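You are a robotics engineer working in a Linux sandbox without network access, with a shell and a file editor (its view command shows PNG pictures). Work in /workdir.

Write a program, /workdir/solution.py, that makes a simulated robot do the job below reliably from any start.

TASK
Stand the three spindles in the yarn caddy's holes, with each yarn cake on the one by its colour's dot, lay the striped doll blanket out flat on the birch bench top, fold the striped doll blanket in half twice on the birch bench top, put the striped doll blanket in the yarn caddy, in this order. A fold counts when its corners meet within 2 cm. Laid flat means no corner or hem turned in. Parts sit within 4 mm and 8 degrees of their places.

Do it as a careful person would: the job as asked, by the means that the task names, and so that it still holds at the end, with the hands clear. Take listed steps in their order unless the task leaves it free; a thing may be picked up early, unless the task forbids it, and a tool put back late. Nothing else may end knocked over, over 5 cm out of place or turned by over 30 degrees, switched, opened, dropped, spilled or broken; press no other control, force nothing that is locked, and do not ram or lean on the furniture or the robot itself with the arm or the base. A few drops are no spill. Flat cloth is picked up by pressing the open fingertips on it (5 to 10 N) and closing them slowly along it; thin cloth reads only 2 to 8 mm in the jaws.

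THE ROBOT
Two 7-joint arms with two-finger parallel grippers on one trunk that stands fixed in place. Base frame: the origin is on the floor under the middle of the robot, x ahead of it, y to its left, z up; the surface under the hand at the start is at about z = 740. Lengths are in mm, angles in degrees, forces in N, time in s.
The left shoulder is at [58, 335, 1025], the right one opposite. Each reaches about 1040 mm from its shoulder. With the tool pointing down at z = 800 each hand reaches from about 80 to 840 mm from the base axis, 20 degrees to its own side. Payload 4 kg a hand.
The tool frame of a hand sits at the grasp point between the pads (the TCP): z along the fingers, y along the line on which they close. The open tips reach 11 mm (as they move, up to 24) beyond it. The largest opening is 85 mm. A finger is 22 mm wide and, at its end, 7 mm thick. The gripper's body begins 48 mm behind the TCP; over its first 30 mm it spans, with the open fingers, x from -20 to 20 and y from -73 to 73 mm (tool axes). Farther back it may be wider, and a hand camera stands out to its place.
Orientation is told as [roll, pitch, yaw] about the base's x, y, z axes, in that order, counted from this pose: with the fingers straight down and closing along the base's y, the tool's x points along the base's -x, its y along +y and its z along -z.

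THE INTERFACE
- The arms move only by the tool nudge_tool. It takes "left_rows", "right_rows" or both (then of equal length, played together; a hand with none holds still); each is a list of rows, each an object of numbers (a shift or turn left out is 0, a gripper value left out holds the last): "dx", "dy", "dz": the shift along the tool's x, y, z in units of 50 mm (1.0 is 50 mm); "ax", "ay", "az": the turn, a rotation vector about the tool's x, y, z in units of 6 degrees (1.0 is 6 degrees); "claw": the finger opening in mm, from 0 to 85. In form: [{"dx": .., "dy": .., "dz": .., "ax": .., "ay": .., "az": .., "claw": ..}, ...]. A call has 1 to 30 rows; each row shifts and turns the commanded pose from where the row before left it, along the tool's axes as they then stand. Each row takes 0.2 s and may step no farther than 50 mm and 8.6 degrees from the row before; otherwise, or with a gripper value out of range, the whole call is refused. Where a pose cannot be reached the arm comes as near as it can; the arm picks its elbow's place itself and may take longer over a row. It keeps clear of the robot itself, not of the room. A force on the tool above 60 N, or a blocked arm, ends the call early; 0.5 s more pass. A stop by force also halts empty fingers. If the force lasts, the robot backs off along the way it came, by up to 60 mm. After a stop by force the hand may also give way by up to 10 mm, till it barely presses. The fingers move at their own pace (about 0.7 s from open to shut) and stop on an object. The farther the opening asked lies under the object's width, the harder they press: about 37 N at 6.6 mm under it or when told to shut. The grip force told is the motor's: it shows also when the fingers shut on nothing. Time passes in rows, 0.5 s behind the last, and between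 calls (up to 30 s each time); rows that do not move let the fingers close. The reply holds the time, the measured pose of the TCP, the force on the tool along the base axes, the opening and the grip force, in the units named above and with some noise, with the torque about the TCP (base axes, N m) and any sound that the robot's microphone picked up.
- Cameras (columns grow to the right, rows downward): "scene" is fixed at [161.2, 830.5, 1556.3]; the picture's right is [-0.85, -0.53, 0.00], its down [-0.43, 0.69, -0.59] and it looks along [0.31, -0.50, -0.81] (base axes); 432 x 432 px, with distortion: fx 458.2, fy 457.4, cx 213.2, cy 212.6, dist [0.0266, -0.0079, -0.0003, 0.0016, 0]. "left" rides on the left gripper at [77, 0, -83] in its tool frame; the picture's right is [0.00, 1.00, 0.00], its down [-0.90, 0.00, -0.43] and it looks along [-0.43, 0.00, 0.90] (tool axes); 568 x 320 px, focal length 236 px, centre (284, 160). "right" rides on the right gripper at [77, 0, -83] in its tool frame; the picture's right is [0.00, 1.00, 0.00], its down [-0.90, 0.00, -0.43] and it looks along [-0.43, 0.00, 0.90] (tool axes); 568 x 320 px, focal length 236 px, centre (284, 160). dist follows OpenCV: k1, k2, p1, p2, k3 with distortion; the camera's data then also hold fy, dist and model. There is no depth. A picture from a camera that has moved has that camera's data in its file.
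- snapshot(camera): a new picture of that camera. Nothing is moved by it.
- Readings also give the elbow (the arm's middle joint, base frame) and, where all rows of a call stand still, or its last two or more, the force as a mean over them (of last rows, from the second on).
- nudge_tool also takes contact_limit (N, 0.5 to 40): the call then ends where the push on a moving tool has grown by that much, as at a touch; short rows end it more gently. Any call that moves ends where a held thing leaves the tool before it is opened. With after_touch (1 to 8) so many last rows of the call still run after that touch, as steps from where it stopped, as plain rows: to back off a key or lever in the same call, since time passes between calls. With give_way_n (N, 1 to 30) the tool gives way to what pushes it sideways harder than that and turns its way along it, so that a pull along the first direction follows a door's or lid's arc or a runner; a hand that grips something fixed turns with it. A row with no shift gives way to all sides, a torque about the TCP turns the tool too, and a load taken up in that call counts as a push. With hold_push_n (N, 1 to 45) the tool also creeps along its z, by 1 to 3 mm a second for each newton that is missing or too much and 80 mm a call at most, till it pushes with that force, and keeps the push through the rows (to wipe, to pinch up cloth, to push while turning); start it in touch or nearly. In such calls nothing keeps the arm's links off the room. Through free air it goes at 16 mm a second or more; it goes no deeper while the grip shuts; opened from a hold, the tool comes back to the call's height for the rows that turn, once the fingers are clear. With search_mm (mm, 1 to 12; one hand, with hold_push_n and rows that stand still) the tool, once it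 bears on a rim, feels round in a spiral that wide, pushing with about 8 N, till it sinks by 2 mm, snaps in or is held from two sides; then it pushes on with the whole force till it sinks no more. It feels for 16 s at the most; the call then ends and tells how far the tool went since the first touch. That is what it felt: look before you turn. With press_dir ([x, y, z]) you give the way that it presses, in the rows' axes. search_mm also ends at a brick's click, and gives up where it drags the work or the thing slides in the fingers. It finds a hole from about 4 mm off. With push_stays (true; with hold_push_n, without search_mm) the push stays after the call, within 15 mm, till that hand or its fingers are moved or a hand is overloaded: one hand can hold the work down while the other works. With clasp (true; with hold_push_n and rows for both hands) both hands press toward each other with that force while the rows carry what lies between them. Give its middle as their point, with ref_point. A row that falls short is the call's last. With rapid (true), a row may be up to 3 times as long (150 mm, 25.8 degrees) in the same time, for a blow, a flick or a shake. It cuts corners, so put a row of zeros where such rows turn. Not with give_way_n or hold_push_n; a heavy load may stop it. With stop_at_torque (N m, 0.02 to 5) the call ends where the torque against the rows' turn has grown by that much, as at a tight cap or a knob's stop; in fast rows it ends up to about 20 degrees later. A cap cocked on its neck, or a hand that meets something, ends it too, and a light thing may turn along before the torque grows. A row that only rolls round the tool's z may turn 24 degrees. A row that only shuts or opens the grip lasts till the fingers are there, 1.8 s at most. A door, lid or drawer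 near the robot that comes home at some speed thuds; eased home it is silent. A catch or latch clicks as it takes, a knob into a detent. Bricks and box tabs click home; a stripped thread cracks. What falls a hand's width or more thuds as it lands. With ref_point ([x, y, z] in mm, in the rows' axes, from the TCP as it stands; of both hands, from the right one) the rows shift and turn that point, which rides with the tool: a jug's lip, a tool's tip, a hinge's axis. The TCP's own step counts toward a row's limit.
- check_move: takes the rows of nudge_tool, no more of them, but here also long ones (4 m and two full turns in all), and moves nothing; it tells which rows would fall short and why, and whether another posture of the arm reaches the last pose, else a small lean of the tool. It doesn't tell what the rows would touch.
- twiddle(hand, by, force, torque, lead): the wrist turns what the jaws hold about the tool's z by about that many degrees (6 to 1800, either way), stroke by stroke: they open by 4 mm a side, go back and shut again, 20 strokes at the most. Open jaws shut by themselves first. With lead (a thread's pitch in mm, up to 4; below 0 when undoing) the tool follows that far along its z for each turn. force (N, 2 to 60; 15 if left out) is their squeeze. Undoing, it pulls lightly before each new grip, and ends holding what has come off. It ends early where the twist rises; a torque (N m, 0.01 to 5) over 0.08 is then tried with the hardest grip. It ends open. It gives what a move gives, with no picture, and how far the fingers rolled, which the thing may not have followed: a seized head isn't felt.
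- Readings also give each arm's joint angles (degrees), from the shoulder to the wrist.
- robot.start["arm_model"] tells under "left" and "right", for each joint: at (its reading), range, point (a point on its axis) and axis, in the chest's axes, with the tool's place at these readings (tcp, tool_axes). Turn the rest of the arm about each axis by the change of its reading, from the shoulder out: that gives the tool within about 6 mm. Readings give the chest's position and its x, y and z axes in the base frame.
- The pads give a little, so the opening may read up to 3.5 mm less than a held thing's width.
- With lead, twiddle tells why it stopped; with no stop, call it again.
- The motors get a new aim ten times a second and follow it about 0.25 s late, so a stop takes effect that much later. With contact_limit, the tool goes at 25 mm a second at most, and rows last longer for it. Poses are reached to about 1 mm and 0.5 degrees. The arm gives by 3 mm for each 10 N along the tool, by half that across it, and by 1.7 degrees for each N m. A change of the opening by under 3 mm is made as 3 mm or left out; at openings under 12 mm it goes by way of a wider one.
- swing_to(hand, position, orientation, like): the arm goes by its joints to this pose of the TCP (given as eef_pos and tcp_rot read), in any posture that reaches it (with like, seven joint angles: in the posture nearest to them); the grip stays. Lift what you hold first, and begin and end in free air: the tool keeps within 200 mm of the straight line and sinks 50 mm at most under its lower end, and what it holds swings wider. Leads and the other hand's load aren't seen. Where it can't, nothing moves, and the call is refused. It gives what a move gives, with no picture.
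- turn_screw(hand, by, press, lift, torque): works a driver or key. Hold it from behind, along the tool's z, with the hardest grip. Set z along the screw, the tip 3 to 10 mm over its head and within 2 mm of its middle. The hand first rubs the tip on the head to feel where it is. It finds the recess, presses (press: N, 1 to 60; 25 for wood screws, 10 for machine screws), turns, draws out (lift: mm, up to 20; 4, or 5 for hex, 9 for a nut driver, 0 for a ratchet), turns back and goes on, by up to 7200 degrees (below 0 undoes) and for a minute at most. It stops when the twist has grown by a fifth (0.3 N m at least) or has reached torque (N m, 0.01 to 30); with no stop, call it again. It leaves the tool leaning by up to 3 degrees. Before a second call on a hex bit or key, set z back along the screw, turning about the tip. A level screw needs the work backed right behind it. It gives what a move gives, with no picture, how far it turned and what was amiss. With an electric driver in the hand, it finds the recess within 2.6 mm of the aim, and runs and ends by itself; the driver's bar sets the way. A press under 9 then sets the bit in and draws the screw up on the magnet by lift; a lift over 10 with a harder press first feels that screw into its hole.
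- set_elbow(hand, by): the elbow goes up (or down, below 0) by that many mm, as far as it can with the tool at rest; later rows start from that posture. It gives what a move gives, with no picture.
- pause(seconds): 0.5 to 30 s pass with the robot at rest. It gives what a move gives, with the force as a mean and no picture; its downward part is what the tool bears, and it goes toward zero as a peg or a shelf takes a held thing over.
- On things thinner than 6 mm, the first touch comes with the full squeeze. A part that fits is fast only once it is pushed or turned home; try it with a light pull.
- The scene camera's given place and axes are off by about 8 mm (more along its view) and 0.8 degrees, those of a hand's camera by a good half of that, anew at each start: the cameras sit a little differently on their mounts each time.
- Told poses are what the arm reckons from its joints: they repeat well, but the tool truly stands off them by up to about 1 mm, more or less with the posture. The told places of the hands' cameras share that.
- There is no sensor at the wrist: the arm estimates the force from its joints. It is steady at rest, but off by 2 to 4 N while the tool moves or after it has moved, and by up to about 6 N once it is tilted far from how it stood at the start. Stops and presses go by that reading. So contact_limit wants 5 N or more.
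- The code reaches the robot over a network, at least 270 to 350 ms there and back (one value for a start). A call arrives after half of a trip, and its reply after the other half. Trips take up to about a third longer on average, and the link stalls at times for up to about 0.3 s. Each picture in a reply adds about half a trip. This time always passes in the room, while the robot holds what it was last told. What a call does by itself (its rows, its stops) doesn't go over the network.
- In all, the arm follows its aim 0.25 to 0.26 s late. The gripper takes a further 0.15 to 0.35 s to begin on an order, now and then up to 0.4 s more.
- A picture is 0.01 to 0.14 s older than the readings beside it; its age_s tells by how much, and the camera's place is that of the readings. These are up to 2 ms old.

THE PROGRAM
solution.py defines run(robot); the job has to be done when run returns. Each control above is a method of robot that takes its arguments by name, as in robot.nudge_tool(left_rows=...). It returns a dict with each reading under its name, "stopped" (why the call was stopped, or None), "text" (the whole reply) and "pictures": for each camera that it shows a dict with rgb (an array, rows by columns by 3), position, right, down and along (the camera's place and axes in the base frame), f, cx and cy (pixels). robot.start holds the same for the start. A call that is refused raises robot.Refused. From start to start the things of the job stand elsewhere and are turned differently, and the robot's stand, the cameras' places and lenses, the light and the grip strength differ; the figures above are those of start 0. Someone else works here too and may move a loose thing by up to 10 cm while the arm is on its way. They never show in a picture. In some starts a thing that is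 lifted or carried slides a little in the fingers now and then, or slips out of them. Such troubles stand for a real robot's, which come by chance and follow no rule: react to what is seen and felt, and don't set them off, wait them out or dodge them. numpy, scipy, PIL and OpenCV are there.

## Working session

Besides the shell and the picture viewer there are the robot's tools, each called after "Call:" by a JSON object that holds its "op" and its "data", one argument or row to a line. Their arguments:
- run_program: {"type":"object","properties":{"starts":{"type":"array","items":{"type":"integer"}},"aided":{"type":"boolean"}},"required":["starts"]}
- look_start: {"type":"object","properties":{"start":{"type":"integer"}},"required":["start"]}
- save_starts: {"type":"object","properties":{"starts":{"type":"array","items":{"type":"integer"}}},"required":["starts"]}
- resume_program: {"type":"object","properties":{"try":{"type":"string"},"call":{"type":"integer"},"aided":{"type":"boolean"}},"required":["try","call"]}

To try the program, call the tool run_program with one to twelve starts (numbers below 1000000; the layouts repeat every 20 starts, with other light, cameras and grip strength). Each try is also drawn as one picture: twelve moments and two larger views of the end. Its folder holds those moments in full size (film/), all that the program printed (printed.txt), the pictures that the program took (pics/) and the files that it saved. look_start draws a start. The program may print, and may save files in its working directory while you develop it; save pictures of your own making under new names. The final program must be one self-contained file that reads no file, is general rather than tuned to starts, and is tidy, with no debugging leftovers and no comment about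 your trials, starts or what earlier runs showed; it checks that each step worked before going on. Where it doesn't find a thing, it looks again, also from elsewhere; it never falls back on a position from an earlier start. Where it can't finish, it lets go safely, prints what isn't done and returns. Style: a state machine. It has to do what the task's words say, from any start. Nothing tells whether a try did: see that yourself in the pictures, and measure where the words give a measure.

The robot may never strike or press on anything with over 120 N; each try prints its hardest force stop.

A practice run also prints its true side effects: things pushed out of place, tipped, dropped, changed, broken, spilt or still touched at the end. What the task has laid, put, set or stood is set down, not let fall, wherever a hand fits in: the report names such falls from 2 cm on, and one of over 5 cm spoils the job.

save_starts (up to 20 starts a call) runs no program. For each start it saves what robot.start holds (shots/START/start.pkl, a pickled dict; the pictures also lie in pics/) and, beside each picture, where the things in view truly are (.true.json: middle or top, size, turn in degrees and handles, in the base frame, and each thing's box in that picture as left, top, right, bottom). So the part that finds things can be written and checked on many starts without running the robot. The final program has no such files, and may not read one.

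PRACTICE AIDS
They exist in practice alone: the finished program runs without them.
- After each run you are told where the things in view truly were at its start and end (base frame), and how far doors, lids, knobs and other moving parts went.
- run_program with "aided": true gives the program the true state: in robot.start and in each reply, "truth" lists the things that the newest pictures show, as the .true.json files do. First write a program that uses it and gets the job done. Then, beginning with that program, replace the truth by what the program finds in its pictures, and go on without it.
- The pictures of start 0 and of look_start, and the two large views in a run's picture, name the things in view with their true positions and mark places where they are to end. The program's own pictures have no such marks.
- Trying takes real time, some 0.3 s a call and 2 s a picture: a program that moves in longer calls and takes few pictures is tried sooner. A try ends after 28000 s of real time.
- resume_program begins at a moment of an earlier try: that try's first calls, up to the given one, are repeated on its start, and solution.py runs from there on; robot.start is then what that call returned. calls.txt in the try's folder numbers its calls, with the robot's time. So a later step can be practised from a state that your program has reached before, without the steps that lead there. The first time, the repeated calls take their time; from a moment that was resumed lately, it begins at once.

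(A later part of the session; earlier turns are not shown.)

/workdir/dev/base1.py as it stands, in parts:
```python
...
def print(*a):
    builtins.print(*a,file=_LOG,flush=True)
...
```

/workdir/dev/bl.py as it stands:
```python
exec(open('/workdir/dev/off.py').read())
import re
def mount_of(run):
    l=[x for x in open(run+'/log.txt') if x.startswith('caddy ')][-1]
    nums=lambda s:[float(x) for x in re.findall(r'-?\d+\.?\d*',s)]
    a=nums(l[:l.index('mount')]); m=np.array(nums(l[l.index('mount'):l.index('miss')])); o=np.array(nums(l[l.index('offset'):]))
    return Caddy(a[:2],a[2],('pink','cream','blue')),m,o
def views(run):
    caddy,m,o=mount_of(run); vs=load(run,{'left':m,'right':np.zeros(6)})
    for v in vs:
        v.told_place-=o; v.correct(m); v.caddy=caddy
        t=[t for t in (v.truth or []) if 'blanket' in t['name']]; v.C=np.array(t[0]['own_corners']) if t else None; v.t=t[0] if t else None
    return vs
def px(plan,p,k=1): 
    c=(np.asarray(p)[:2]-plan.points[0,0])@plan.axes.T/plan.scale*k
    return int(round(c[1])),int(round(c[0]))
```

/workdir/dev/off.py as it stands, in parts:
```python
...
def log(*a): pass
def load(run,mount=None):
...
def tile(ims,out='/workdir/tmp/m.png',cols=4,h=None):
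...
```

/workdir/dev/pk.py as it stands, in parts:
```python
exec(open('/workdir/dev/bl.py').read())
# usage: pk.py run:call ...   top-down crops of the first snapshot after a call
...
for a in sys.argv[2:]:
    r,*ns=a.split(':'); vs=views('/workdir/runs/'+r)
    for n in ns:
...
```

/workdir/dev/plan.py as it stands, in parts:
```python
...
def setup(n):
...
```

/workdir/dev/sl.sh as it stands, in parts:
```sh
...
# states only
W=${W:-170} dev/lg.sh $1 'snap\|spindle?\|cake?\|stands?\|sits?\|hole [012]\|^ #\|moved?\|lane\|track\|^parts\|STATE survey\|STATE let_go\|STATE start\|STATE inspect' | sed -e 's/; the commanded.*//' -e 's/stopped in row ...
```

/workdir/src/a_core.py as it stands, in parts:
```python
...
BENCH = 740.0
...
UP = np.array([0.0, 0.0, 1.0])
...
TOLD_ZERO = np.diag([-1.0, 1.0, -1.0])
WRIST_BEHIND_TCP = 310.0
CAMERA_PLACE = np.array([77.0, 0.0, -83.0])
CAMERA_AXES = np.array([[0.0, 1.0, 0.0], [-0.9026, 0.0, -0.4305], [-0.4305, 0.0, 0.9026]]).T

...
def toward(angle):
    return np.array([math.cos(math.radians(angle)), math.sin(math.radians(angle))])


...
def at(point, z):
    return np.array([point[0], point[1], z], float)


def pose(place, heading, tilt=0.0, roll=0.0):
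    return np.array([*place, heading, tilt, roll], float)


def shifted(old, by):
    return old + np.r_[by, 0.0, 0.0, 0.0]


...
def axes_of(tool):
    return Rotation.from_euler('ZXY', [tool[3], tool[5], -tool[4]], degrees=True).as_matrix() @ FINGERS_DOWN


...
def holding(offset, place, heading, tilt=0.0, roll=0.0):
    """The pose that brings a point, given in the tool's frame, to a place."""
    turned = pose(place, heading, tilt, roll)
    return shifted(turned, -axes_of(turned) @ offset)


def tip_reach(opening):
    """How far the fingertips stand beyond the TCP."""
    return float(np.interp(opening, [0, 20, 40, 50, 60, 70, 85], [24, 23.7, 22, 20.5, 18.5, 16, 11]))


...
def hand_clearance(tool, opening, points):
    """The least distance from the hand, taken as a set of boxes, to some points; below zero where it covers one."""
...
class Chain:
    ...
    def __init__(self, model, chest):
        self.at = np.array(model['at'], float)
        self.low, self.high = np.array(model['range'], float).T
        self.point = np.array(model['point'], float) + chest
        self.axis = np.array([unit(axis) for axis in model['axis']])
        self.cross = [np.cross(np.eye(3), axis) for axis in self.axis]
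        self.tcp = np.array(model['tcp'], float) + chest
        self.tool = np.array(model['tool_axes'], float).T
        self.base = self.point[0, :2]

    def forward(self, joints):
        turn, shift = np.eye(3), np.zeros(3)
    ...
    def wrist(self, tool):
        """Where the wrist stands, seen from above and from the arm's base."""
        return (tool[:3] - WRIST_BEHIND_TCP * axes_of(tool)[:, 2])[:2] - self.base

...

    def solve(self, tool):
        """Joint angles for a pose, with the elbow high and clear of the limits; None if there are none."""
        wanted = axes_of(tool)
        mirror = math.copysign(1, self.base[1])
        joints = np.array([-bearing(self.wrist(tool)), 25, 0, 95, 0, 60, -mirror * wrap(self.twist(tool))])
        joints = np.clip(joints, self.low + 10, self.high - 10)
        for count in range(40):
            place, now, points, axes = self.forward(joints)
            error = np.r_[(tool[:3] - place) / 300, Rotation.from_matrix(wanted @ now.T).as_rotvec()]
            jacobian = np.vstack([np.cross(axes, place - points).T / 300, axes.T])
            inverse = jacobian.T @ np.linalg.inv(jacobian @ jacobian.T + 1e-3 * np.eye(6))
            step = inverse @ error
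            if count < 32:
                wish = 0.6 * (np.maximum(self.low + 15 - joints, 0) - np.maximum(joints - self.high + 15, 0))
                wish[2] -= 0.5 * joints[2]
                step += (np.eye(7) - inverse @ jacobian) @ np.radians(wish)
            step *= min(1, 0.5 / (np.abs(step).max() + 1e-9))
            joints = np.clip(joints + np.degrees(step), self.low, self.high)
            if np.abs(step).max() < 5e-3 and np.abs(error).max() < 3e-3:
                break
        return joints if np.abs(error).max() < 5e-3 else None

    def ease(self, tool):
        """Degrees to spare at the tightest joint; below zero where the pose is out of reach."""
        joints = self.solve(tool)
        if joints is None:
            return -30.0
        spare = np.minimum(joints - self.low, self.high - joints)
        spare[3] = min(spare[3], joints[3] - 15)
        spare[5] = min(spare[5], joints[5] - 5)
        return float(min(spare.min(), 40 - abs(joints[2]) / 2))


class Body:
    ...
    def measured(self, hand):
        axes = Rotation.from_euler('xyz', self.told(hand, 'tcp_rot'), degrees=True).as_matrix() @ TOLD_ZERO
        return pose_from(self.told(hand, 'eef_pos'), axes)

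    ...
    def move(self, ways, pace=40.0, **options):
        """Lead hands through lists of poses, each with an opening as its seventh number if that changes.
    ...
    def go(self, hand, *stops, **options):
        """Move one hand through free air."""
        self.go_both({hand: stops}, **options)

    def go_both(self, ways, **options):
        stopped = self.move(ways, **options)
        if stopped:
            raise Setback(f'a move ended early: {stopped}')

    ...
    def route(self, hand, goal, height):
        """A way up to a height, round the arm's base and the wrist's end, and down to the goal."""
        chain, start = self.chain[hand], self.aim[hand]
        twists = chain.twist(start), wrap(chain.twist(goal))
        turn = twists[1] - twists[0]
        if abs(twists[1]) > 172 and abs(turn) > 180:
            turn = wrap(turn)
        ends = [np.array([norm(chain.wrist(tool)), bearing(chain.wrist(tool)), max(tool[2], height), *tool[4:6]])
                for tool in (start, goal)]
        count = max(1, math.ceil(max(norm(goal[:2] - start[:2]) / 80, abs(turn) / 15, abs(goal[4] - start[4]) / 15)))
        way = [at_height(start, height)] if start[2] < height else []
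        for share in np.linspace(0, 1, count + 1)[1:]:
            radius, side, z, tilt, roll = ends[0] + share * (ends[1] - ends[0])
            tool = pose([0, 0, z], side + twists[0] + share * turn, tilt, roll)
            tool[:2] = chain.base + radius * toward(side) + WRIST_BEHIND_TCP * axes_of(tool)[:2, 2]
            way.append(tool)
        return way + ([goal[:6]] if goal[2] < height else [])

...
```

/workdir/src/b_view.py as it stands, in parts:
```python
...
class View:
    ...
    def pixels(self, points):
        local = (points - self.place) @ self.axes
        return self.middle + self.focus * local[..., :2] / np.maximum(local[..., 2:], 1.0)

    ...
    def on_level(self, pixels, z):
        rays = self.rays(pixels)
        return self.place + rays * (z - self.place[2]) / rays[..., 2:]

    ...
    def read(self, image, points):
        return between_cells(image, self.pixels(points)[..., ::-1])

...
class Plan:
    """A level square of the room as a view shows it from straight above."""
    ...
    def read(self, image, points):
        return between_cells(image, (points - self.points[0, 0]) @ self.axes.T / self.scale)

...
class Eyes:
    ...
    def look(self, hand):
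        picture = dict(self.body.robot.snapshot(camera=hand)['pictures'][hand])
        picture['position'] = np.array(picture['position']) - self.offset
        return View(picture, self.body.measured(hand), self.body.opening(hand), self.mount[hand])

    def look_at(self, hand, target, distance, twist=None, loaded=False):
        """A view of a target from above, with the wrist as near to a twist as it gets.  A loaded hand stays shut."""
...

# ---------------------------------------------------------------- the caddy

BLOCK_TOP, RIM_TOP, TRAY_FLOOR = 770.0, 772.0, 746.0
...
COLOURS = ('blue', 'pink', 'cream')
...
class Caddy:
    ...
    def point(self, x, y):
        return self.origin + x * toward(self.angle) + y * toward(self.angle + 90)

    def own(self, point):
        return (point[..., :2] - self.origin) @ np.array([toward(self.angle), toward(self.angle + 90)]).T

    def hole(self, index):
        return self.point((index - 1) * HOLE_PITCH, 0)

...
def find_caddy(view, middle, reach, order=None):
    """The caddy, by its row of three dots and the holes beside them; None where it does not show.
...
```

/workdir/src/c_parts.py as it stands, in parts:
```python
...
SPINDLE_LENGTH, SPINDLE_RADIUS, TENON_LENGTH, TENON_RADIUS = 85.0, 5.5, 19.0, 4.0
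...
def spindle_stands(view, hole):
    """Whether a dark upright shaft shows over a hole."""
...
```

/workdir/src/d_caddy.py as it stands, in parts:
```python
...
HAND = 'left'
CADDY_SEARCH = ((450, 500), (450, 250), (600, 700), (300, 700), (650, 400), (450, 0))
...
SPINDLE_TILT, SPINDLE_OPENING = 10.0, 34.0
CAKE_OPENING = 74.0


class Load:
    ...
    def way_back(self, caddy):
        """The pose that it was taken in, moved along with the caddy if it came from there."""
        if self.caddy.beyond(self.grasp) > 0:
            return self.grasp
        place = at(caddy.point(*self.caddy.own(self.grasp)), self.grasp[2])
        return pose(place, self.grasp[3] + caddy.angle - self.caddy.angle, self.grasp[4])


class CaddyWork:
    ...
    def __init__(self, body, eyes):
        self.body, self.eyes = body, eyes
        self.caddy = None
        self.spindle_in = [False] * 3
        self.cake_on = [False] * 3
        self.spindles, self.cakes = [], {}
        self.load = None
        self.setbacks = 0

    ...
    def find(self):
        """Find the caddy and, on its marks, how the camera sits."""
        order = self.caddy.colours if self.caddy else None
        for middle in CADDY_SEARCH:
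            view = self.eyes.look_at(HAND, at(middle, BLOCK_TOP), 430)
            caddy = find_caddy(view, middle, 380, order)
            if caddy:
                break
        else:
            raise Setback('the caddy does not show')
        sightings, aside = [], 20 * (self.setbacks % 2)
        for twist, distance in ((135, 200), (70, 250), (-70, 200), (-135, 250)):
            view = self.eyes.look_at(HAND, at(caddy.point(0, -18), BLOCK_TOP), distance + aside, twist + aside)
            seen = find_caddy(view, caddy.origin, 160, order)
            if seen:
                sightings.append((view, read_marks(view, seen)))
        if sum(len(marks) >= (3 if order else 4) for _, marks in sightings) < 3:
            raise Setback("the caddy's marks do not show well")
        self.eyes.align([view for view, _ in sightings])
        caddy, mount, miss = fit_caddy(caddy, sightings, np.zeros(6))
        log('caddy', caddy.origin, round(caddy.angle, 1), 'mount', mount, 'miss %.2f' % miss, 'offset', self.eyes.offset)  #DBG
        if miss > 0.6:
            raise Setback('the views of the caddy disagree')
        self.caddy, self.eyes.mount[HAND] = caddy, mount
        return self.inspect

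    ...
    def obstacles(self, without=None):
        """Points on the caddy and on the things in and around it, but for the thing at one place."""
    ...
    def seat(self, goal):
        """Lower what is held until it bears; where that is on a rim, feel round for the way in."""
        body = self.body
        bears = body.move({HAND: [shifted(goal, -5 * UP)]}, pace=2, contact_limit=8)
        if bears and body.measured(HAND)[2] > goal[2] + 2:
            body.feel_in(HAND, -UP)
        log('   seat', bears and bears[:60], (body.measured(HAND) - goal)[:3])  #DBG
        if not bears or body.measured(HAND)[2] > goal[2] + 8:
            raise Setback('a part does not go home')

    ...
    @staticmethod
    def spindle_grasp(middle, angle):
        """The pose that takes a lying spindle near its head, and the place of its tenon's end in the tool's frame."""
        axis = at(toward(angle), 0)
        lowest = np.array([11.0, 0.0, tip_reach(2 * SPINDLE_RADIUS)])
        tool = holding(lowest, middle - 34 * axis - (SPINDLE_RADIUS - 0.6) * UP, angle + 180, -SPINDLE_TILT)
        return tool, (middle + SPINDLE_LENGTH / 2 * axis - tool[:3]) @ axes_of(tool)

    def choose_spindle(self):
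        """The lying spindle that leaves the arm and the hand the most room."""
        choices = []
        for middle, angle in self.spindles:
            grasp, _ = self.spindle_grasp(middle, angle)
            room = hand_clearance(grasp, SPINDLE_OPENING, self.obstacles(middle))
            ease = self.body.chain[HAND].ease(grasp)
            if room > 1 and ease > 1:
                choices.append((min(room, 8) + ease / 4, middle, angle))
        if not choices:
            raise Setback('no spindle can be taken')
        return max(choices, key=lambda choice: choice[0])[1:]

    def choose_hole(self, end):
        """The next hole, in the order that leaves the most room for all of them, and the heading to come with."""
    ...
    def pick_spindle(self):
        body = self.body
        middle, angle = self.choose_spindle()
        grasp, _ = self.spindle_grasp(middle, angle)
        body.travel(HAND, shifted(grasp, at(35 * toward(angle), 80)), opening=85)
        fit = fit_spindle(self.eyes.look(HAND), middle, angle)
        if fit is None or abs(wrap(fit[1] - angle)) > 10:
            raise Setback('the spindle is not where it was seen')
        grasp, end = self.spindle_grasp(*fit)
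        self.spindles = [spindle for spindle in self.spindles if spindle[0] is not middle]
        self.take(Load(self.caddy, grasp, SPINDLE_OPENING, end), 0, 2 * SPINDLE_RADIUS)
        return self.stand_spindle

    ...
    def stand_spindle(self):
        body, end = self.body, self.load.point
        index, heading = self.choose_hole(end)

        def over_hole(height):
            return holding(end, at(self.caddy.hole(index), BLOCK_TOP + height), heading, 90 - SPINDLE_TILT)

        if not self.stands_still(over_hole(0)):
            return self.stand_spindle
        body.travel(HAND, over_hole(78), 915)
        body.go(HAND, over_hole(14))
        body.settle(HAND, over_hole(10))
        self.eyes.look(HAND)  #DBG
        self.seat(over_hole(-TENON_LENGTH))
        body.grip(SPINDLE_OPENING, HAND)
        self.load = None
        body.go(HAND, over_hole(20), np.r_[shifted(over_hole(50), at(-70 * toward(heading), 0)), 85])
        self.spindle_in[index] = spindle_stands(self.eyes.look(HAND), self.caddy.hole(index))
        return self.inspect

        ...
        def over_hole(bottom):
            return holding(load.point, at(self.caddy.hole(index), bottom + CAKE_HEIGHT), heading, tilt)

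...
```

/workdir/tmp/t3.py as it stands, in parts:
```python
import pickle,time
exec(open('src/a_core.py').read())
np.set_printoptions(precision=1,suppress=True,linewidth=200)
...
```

View /workdir/tmp/m.png

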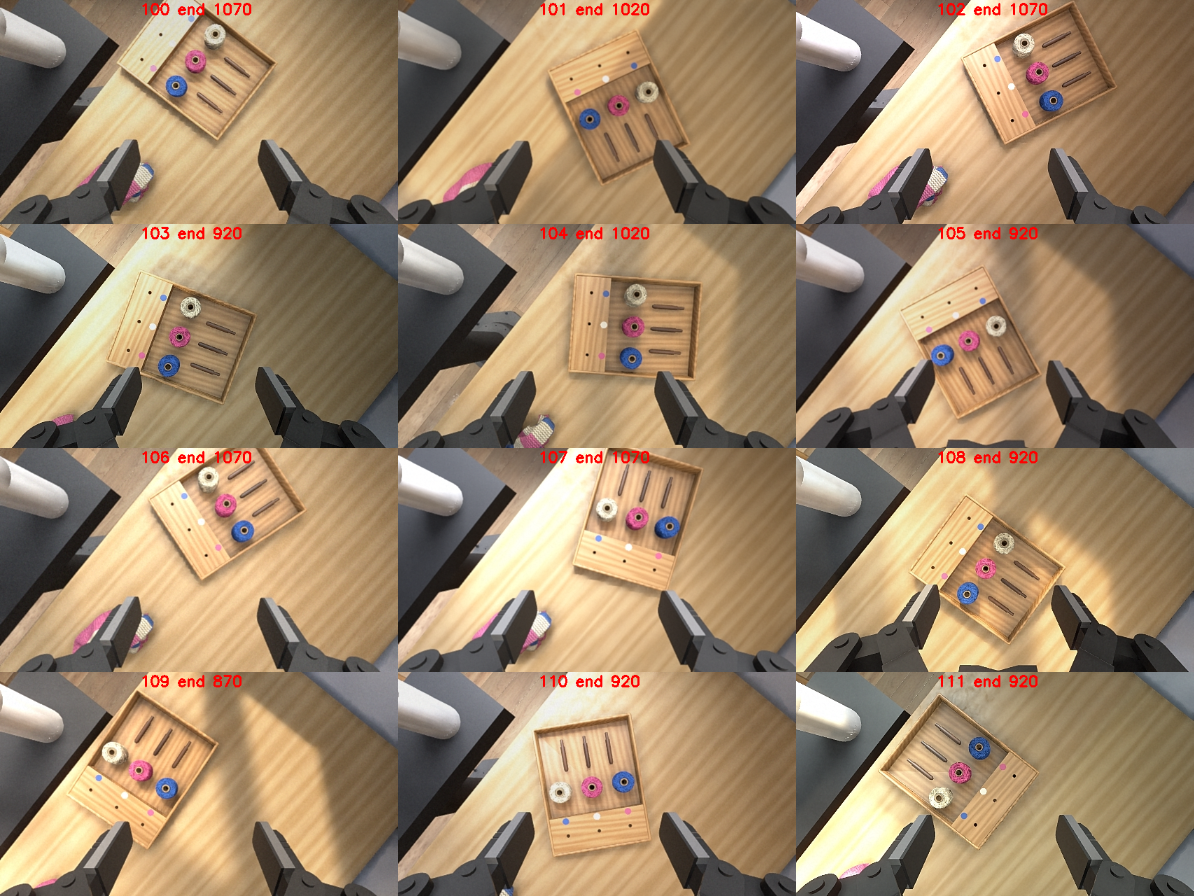

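```bash
cd /workdir; cat > tmp/t.py <<'E'
exec(open('/workdir/dev/off.py').read())
def bench_end(view):
    plan = Plan(view, (600, 850), BENCH, 300, 5)
    wood = plan.seen & (plan.log[..., 0] - plan.log[..., 2] > np.where(plan.rgb[..., 0] > 240, 0.05, 0.2))
    return plan.points[0, np.cumprod(wood.sum(0) > 4) > 0, 1].max(initial=0)
for r in sorted(glob.glob('runs/02[3-6]_start*')):
    n=int(r.split('start')[1])%20
    try: vs=load(r)
    except Exception as e: continue
    T=json.load(open(f'shots/{n}/pics/000_scene.true.json'))['things']
    b=[t for t in T if 'bench' in t['name']][0]
    print(r[5:],b['top'][1]+615,[int(bench_end(v)) for v in vs[:6]])
E
python3 tmp/t.py
```

```text
023_start1 1020.0 [1020, 840, 780, 820, 755, 620]
023_start10 920.0 [920, 660, 575, 595, 700, 615]
023_start11 920.0 [925, 710, 590, 655, 705, 620]
023_start12 1070.0 [1025, 880, 895, 905, 825, 620]
023_start13 1070.0 [1030, 900, 850, 890, 825, 615]
023_start17 1070.0 [1030, 925, 890, 920, 850, 620]
023_start2 1070.0 [1030, 820, 740, 795, 735, 620]
023_start3 920.0 [925, 680, 555, 630, 580, 610]
023_start5 920.0 [935, 740, 640, 705, 645, 615]
023_start6 1070.0 [1030, 825, 755, 810, 740, 615]
023_start7 1070.0 [1025, 810, 705, 770, 760, 615]
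023_start8 920.0 [935, 725, 600, 680, 625, 615]
024_start0 1070.0 [1030, 825, 830, 845, 765, 690]
024_start12 1070.0 [1025, 880, 900, 900, 825, 685]
024_start14 1020.0 [1020, 860, 795, 840, 770, 695]
024_start15 920.0 [925, 635, 0, 560, 685, 680]
024_start16 1020.0 [1030, 835, 795, 830, 760, 685]
024_start18 920.0 [920, 715, 595, 660, 730, 690]
024_start19 970.0 [990, 775, 650, 730, 765, 690]
024_start2 1070.0 [1030, 820, 740, 795, 735, 690]
024_start4 1020.0 [1025, 775, 665, 735, 685, 685]
024_start6 1070.0 [1025, 820, 760, 805, 740, 685]
024_start7 1070.0 [1025, 805, 705, 770, 765, 690]
024_start9 870.0 [865, 570, 0, 0, 0, 680]
025_start1 1020.0 [1020, 840, 785, 820, 755, 690]
025_start10 920.0 [920, 660, 575, 590, 700, 690]
025_start11 920.0 [930, 710, 590, 655, 705, 690]
025_start13 1070.0 [1035, 900, 850, 890, 830, 685]
025_start14 1020.0 [1025, 860, 795, 840, 770, 690]
025_start17 1070.0 [1030, 925, 890, 920, 850, 690]
025_start18 920.0 [915, 715, 595, 660, 735, 695]
025_start19 970.0 [990, 775, 650, 725, 765, 690]
025_start3 920.0 [925, 680, 555, 630, 585, 685]
025_start5 920.0 [935, 740, 640, 710, 650, 690]
025_start8 920.0 [935, 720, 605, 680, 625, 690]
025_start9 870.0 [865, 570, 0, 0, 0, 680]
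026_start100 1070.0 [1020, 830, 835, 850, 765, 860]
026_start101 1020.0 [1020, 840, 780, 820, 760, 815]
026_start102 1070.0 [1030, 810, 725, 780, 725, 1065]
026_start103 920.0 [920, 685, 555, 630, 590, 735]
026_start104 1020.0 [1025, 775, 670, 730, 700, 855]
026_start105 920.0 [925, 745, 645, 705, 645, 705]
026_start106 1070.0 [1025, 815, 740, 790, 730, 960]
026_start107 1070.0 [1025, 815, 710, 775, 765, 975]
026_start108 920.0 [915, 715, 585, 665, 615, 725]
026_start109 870.0 [870, 550, 0, 0, 560, 695]
026_start110 920.0 [935, 665, 575, 590, 705, 760]
026_start111 920.0 [935, 715, 585, 650, 700, 710]
```

```bash
cd /workdir; python3 - <<'E'
import re
def sub(f,a,b,n=1):
    s=open(f).read(); assert s.count(a)>=1,(f,a); open(f,'w').write(s.replace(a,b) if n==0 else s.replace(a,b,n))
A='src/a_core.py'; B='src/b_view.py'; D='src/d_caddy.py'
sub(A,"WRIST_BEHIND_TCP = 310.0\n","WRIST_BEHIND_TCP = 310.0\nWALL_MARGIN = 85.0\n")
sub(A,"        self.base = self.point[0, :2]\n","        self.base = self.point[0, :2]\n        self.wall = math.inf\n")
sub(A,'''    def solve(self, tool):''','''    def off_wall(self, tool):
        """What hand and wrist have to spare toward the wall on the left."""
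        return self.wall - WALL_MARGIN - max(tool[1], self.base[1] + self.wrist(tool)[1])

    def solve(self, tool):''')
sub(A,'''        joints = self.solve(tool)
        if joints is None:
            return -30.0
''','''        joints = self.solve(tool) if self.off_wall(tool) > 0 else None
        if joints is None:
            return -30.0
''')
sub(A,'''            way.append(tool)
''','''            tool[1] += min(0, chain.off_wall(tool))
            way.append(tool)
''')
sub(B,'''# ---------------------------------------------------------------- the caddy
''','''def bench_end(view):
    """How far to the left the bench shows, told by the warm hue of its wood."""
    plan = Plan(view, (600, 850), BENCH, 300, 5)
    wood = plan.seen & (plan.log[..., 0] - plan.log[..., 2] > np.where(plan.rgb[..., 0] > 240, 0.05, 0.2))
    return plan.points[0, np.cumprod(wood.sum(0) > 4) > 0, 1].max(initial=0)


# ---------------------------------------------------------------- the caddy
''')
sub(D,'''        """Find the caddy and, on its marks, how the camera sits."""
        order = self.caddy.colours if self.caddy else None
        for middle in CADDY_SEARCH:
            view = self.eyes.look_at(HAND, at(middle, BLOCK_TOP), 430)
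            caddy = find_caddy(view, middle, 380, order)
''','''        """Find the bench's end, the caddy and, on its marks, how the camera sits."""
        order = self.caddy.colours if self.caddy else None
        for middle in CADDY_SEARCH:
            view = self.eyes.look_at(HAND, at(middle, BLOCK_TOP), 430, -20)
            self.bench_end = self.body.chain[HAND].wall = max(self.bench_end, bench_end(view))
            caddy = find_caddy(view, middle, 380, order)
''')
sub(D,"        self.caddy = None\n","        self.caddy = None\n        self.bench_end = LEAST_BENCH_END\n")
sub(D,"CAKE_OPENING = 74.0\n","CAKE_OPENING = 74.0\nLEAST_BENCH_END = 800.0\n")
sub(D,"'offset', self.eyes.offset)  #DBG","'offset', self.eyes.offset)  #DBG\n        log('wall', self.bench_end)  #DBG")
sub(D,'''        bears = body.move({HAND: [shifted(goal, -5 * UP)]}, pace=2, contact_limit=8)''','''        bears = body.move({HAND: [shifted(goal, -10 * UP)]}, pace=2.5, contact_limit=8)''')
sub(D,"        if not bears or body.measured(HAND)[2] > goal[2] + 8:","        if not -6 < body.measured(HAND)[2] - goal[2] < 8:")
sub(D,'''    def spindle_grasp(middle, angle):
        """The pose that takes a lying spindle near its head, and the place of its tenon's end in the tool's frame."""
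        axis = at(toward(angle), 0)
        lowest = np.array([11.0, 0.0, tip_reach(2 * SPINDLE_RADIUS)])
        tool = holding(lowest, middle - 34 * axis - (SPINDLE_RADIUS - 0.6) * UP, angle + 180, -SPINDLE_TILT)
''','''    def spindle_grasp(middle, angle, roll):
        """The pose that takes a lying spindle near its head, and the place of its tenon's end in the tool's frame."""
        axis = at(toward(angle), 0)
        lowest = np.array([11.0, 0.0, tip_reach(2 * SPINDLE_RADIUS)])
        over_lowest = (SPINDLE_RADIUS - 0.6 - abs(roll) / 5) * UP @ axes_of(pose(middle, 0, -SPINDLE_TILT))
        tool = holding(lowest + over_lowest, middle - 34 * axis, angle + 180, -SPINDLE_TILT, roll)
''')
sub(D,'''        """The lying spindle that leaves the arm and the hand the most room."""
        choices = []
        for middle, angle in self.spindles:
            grasp, _ = self.spindle_grasp(middle, angle)
''','''        """The lying spindle, and the hand's roll about it, that leave the arm and the hand the most room."""
        choices = []
        for (middle, angle), roll in itertools.product(self.spindles, (0, 6, -6, 12, -12)):
            grasp, _ = self.spindle_grasp(middle, angle, roll)
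''')
sub(D,"choices.append((min(room, 8) + ease / 4, middle, angle))","choices.append((min(room, 8) + min(ease, 8) + ease / 8 - abs(roll) / 2, middle, angle, roll))")
sub(D,'''        middle, angle = self.choose_spindle()
        grasp, _ = self.spindle_grasp(middle, angle)
''','''        middle, angle, roll = self.choose_spindle()
        grasp, _ = self.spindle_grasp(middle, angle, roll)
''')
sub(D,"self.spindle_grasp(*fit)","self.spindle_grasp(*fit, roll)")
sub(D,"return pose(place, self.grasp[3] + caddy.angle - self.caddy.angle, self.grasp[4])","return pose(place, self.grasp[3] + caddy.angle - self.caddy.angle, *self.grasp[4:])")
sub(D,'''        body.go(HAND, over_hole(20), np.r_[shifted(over_hole(50), at(-70 * toward(heading), 0)), 85])
        self.spindle_in[index] = spindle_stands(self.eyes.look(HAND), self.caddy.hole(index))
''','''        body.go(HAND, over_hole(30))
        self.spindle_in[index] = True
''')
E
cat > tmp/t.py <<'E'
exec(open('/workdir/dev/plan.py').read().split("if __name__")[0])
for n in range(20):
    body,w,S,K,T=setup(n); t0=time.time()
    b=[t for t in T if 'bench' in t['name']][0]; body.chain['left'].wall=min(b['top'][1]+615,1020)-5
    K.sort(key=lambda t:w.caddy.own(np.array(t['centre']))[0])
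    w.spindles=[(np.array(t['centre'],float),w.caddy.angle-90) for t in S]
    w.cakes={c:np.array(t['centre'])+20*UP for c,t in zip(COLOURS,K)}
    s=''
    try:
        while w.spindles:
            m,a,r=w.choose_spindle(); g,end=w.spindle_grasp(m,a,r)
            s+=' [ro%d r%.0f e%.0f'%(r,hand_clearance(g,SPINDLE_OPENING,w.obstacles(m)),body.chain['left'].ease(g))
            w.spindles=[x for x in w.spindles if x[0] is not m]
            i,h=w.choose_hole(end)
            seat=holding(end,at(w.caddy.hole(i),BLOCK_TOP-TENON_LENGTH),h,80)
            s+=' ->%d h%d r%.0f e%.0f w%.0f]'%(i,h,hand_clearance(seat,SPINDLE_OPENING,w.obstacles()),body.chain['left'].ease(seat),body.chain['left'].off_wall(seat))
            w.spindle_in[i]=True
    except Setback as e: s+=' FAIL '+str(e)
    print(n,'ang %.0f'%w.caddy.angle,s,'%.1fs'%(time.time()-t0),flush=True)
E
python3 tmp/t.py
```

```text
0 ang 91  [ro0 r16 e20 ->0 h130 r17 e7 w476] [ro0 r22 e15 ->1 h300 r10 e10 w98] [ro0 r16 e11 ->2 h320 r34 e12 w90] 2.1s
1 ang 64  [ro0 r16 e35 ->0 h290 r12 e11 w138] [ro0 r22 e28 ->1 h300 r24 e16 w90] [ro0 r15 e22 ->2 h320 r34 e17 w91] 2.4s
2 ang 156  [ro0 r16 e37 ->1 h110 r12 e15 w439] [ro0 r22 e31 ->0 h100 r34 e21 w473] [ro0 r16 e27 ->2 h300 r21 e13 w105] 3.2s
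3 ang 108  [ro0 r15 e14 ->1 h130 r10 e10 w452] [ro0 r16 e12 ->0 h110 r34 e10 w531] [ro0 r22 e12 ->2 h270 r32 e10 w34] 2.1s
4 ang 125  [ro0 r16 e15 ->0 h100 r34 e17 w543] [ro0 r22 e12 ->1 h290 r10 e14 w151] [ro0 r16 e9 ->2 h300 r34 e13 w109] 2.2s
5 ang 67  [ro0 r16 e19 ->0 h110 r12 e7 w473] [ro0 r22 e14 ->1 h270 r10 e10 w54] [ro0 r16 e9 ->2 h300 r34 e11 w24] 2.6s
6 ang 163  [ro0 r16 e30 ->1 h120 r10 e13 w440] [ro0 r23 e25 ->0 h110 r34 e19 w465] [ro0 r16 e20 ->2 h300 r12 e10 w116] 2.7s
7 ang -158  [ro0 r16 e39 ->0 h90 r34 e26 w423] [ro0 r22 e36 ->1 h100 r34 e22 w452] [ro0 r16 e28 ->2 h110 r34 e17 w481] 2.8s
8 ang 93  [ro0 r16 e16 ->0 h110 r34 e11 w508] [ro0 r22 e13 ->1 h270 r10 e11 w83] [ro0 r16 e10 ->2 h290 r34 e12 w22] 2.2s
9 ang -175  [ro0 r15 e17 ->0 h90 r34 e13 w507] [ro0 r22 e10 ->1 h100 r34 e10 w514] [ro-6 r19 e6 ->2 h110 r26 e7 w521] 2.1s
10 ang -132  [ro0 r16 e37 ->0 h80 r10 e22 w422] [ro0 r22 e31 ->1 h80 r10 e18 w482] [ro0 r16 e26 ->2 h80 r34 e15 w541] 2.5s
11 ang -90  [ro0 r16 e22 ->0 h300 r23 e18 w43] [ro0 r23 e18 ->1 h100 r10 e19 w425] [ro0 r16 e16 ->2 h90 r34 e18 w505] 2.3s
12 ang 31  [ro0 r16 e28 ->0 h310 r34 e10 w95] [ro0 r22 e21 ->1 h310 r30 e15 w54] [ro0 r16 e14 ->2 h320 r21 e20 w53] 2.1s
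13 ang -19  [ro0 r16 e39 ->2 h320 r10 e25 w118] [ro0 r22 e36 ->1 h320 r10 e22 w92] [ro0 r16 e32 ->0 h320 r34 e21 w66] 2.0s
14 ang -15  [ro0 r15 e36 ->2 h310 r10 e25 w113] [ro0 r22 e31 ->1 h310 r10 e21 w92] [ro0 r16 e24 ->0 h310 r34 e18 w71] 2.5s
15 ang 166  [ro0 r16 e32 ->0 h80 r34 e19 w532] [ro0 r23 e25 ->2 h110 r24 e11 w492] [ro0 r16 e18 ->1 h90 r25 e14 w513] 2.8s
16 ang 57  [ro0 r15 e30 ->0 h290 r20 e10 w134] [ro0 r22 e23 ->1 h300 r33 e14 w91] [ro0 r16 e17 ->2 h310 r34 e20 w56] 2.8s
17 ang -21  [ro0 r15 e39 ->2 h320 r10 e27 w102] [ro0 r22 e37 ->1 h320 r10 e24 w73] [ro0 r16 e32 ->0 h320 r34 e22 w45] 2.2s
18 ang -90  [ro0 r16 e30 ->1 h290 r10 e21 w99] [ro0 r23 e27 ->0 h300 r23 e24 w43] [ro0 r16 e25 ->2 h80 r34 e19 w505] 2.8s
19 ang -90  [ro0 r16 e34 ->0 h310 r15 e23 w75] [ro0 r23 e30 ->1 h90 r10 e18 w425] [ro0 r16 e26 ->2 h90 r34 e22 w505] 2.8s
```

```bash
cd /workdir; for s in 100 101 102 103 104 105 106 107 108 110 111; do echo -n "$s: "; grep '^STATE\|^SETBACK\|^SHAPE\|^   hold\|^STOWED' runs/026_start$s/log.txt | sed -n '/STATE survey/,$p' | sed -e 's/STATE survey//;s/STATE let_go//;s/STATE //;s/^SHAPE \(.\).*/S\1/;s/SETBACK a move ended early: \(.\{22\}\).*/!(\1)/;s/SETBACK \(.*\)/!(\1)/;s/^   hold.*\] \([0-9]*\)$/h\1/;s/STOWED \([A-Za-z]*\).*/\1/;s/spread//' | tr '\n' ' ' | sed 's/  */ /g;s/a move ended early: //g'; echo; done; python3 - <<'E'
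import json,numpy as np
for n in range(20):
    T=json.load(open(f'/workdir/shots/{n}/pics/000_scene.true.json'))['things']
    b=[t for t in T if 'blanket' in t['name']][0]; C=np.array(b['own_corners'])
    print(n,b['centre'],(C-b['centre']).astype(int).tolist())
E
```

```text
100:  h156 h183 S1 fold_once S2 fold_twice S3 stow True start inspect 
101:  h154 h185 S1 fold_once S2 fold_twice h0 h0 h0 h0 h0 h0 h193 !(out of reach) !(out of reach) h188 S1 fold_once S2 fold_twice S3 stow True start inspect 
102:  h158 !(stopped in row 13 (lef) h0 h0 !(out of reach) !(out of reach) h0 h187 !(stopped in row 20 (lef) !(out of reach) h0 h0 h0 h0 h203 h154 h190 S1 fold_once S2 fold_twice S3 stow True start inspect 
103:  h156 h191 S1 fold_once S2 fold_twice S3 stow True start inspect 
104:  h156 h190 S1 fold_once S2 fold_twice S3 stow True start inspect 
105:  h156 S1 fold_once S2 fold_twice S3 stow True start inspect 
106:  h156 S1 fold_once S2 fold_twice S3 stow h0 h0 !(the fingers have missed the cloth) h0 h0 h0 h0 h0 h0 h0 h0 h0 h0 h0 h0 h0 h0 h150 !(stopped in row 2 (righ) h0 h209 !(out of reach) !(out of reach) h0 h226 !(out of reach) !(out of reach) h0 h0 h199 !(out of reach) !(out of reach) h0 h0 h0 
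107:  h155 h179 S1 fold_once S2 fold_twice S3 stow True start inspect 
108:  h153 h182 S1 fold_once S2 fold_twice S3 stow True start inspect 
110:  h156 S1 fold_once S2 fold_twice h0 h0 h0 !(out of reach) !(out of reach) h0 !(out of reach) !(out of reach) h0 h199 !(out of reach) !(out of reach) h0 h144 !(stopped in row 23 (rig) h0 h0 h0 h0 h0 !(out of reach) !(out of reach) h0 h0 h0 h0 !(the fingers have missed the cloth) h0 h167 !(out of reach) !(out of reach) h0 h0 h0 h0 h199 h188 S1 
111:  h0 !(stopped in row 5 (left) !(out of reach) h0 h0 !(out of reach) !(out of reach) h0 h164 !(out of reach) !(out of reach) h0 h196 !(out of reach) !(out of reach) h0 h0 h0 h0 h0 h0 h0 h0 !(the blanket has been moved) h0 !(out of reach) !(out of reach) h0 h0 h0 h0 h0 h0 h208 !(out of reach) !(out of reach) h0 h201 h0 !(out of reach) !(out of reach) h0 
0 [447.0, 171.0, 765.0] [[15, -19, -22], [15, 89, -22], [-45, 65, -7], [-70, -127, -22]]
1 [397.0, 121.0, 765.0] [[15, -19, -22], [15, 89, -22], [-45, 65, -7], [-70, -127, -22]]
2 [447.0, 171.0, 765.0] [[15, -19, -22], [15, 89, -22], [-45, 65, -7], [-70, -127, -22]]
3 [397.0, 20.0, 765.0] [[15, -19, -22], [15, 90, -22], [-45, 66, -7], [-70, -126, -22]]
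4 [497.0, 121.0, 765.0] [[15, -19, -22], [15, 89, -22], [-45, 65, -7], [-70, -127, -22]]
5 [397.0, 21.0, 765.0] [[15, -19, -22], [15, 89, -22], [-45, 65, -7], [-70, -127, -22]]
6 [447.0, 171.0, 765.0] [[15, -19, -22], [15, 89, -22], [-45, 65, -7], [-70, -127, -22]]
7 [447.0, 171.0, 765.0] [[15, -19, -22], [15, 89, -22], [-45, 65, -7], [-70, -127, -22]]
8 [397.0, 20.0, 765.0] [[15, -19, -22], [15, 90, -22], [-45, 66, -7], [-70, -126, -22]]
9 [397.0, -30.0, 765.0] [[15, -19, -22], [15, 90, -22], [-45, 66, -7], [-70, -126, -22]]
10 [447.0, 20.0, 765.0] [[15, -19, -22], [15, 90, -22], [-45, 66, -7], [-70, -126, -22]]
11 [397.0, 20.0, 765.0] [[15, -19, -22], [15, 90, -22], [-45, 66, -7], [-70, -126, -22]]
12 [397.0, 170.0, 765.0] [[15, -19, -22], [15, 90, -22], [-45, 66, -7], [-70, -126, -22]]
13 [447.0, 170.0, 765.0] [[15, -19, -22], [15, 90, -22], [-45, 66, -7], [-70, -126, -22]]
14 [397.0, 120.0, 765.0] [[15, -19, -22], [15, 90, -22], [-45, 66, -7], [-70, -126, -22]]
15 [397.0, 21.0, 765.0] [[15, -19, -22], [15, 89, -22], [-45, 65, -7], [-70, -127, -22]]
16 [397.0, 121.0, 765.0] [[15, -19, -22], [15, 89, -22], [-45, 65, -7], [-70, -127, -22]]
17 [397.0, 171.0, 765.0] [[15, -19, -22], [15, 89, -22], [-45, 65, -7], [-70, -127, -22]]
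18 [447.0, 20.0, 765.0] [[15, -19, -22], [15, 90, -22], [-45, 66, -7], [-70, -126, -22]]
19 [447.0, 70.0, 765.0] [[15, -19, -22], [15, 90, -22], [-45, 66, -7], [-70, -126, -22]]
```

```bash
cd /workdir; cat > dev/sv.py <<'E'
exec(open('/workdir/dev/bl.py').read())
# usage: sv.py first count run...   top-down crops of the survey views, with the holds chosen
first,count=int(sys.argv[1]),int(sys.argv[2]); ims=[]
for r in sys.argv[3:]:
    run='/workdir/runs/'+r; vs={v.n:v for v in views(run)}; items=[]; last=None
    for l in open(run+'/log.txt'):
        m=re.match(r'   #(\d+) snap',l)
        if m: last=int(m.group(1))
        if l.startswith('survey'): items.append([vs[last],[float(x) for x in re.findall(r'-?\d+\.?\d*',l[:l.index(']')])],[],''])
        if l.startswith('   hold'):
            items[-1][2]=[(h,float(x),float(y),float(a)) for h,x,y,a in re.findall(r"'(\w+)', array\(\[ *(-?[\d.]+) *, *(-?[\d.]+) *\]\), (-?\d+)",l)]
        if l.startswith('SETBACK') and items: items[-1][3]='!'
    for k,(v,c,holds,flag) in list(enumerate(items))[first:first+count]:
        p=Plan(v,np.array(c),748,230,230/120); im=p.rgb.astype(np.uint8).copy()
        if v.C is not None:
            for j,q in enumerate(v.C): cv2.circle(im,px(p,v.on_level(v.pixels(q),748)),3,(0,255,0) if j<2 else (0,0,0),-1)
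        for h,x,y,a in holds:
            cv2.line(im,px(p,np.array([x,y])),px(p,np.array([x,y])+30*toward(a)),(255,255,0) if h=='left' else (0,255,255),2)
        im=im[::-1,::-1].copy(); cv2.putText(im,r[9:]+':%d #%d%s'%(k,v.n,flag),(3,12),0,.45,(255,255,255)); ims.append(im)
tile(ims,cols=6)
E
python3 dev/sv.py 3 24 026_start106
```

```text
(no output)
```

View /workdir/tmp/m.png

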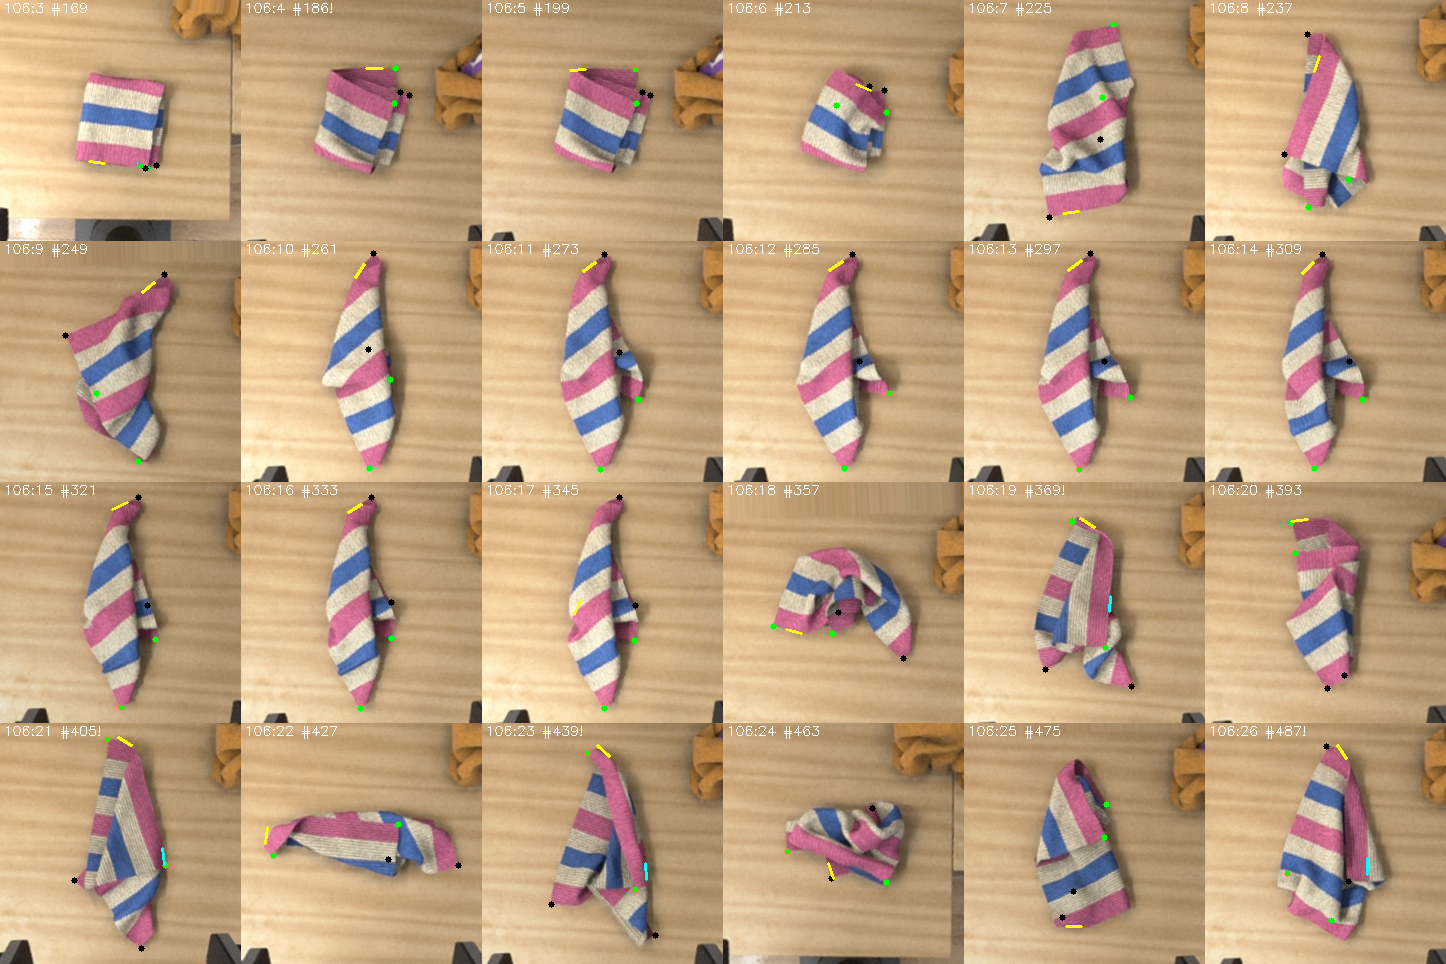

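```bash
cd /workdir; python3 dev/sv.py 0 12 026_start111 026_start102; grep -m3 'survey \|   hold' runs/026_start111/log.txt
```

```text
survey [384. -14.] True [84]
   hold [('left', array([438.3,  97.1]), 174)] 0
survey [379.  -20.5] True [58]
```

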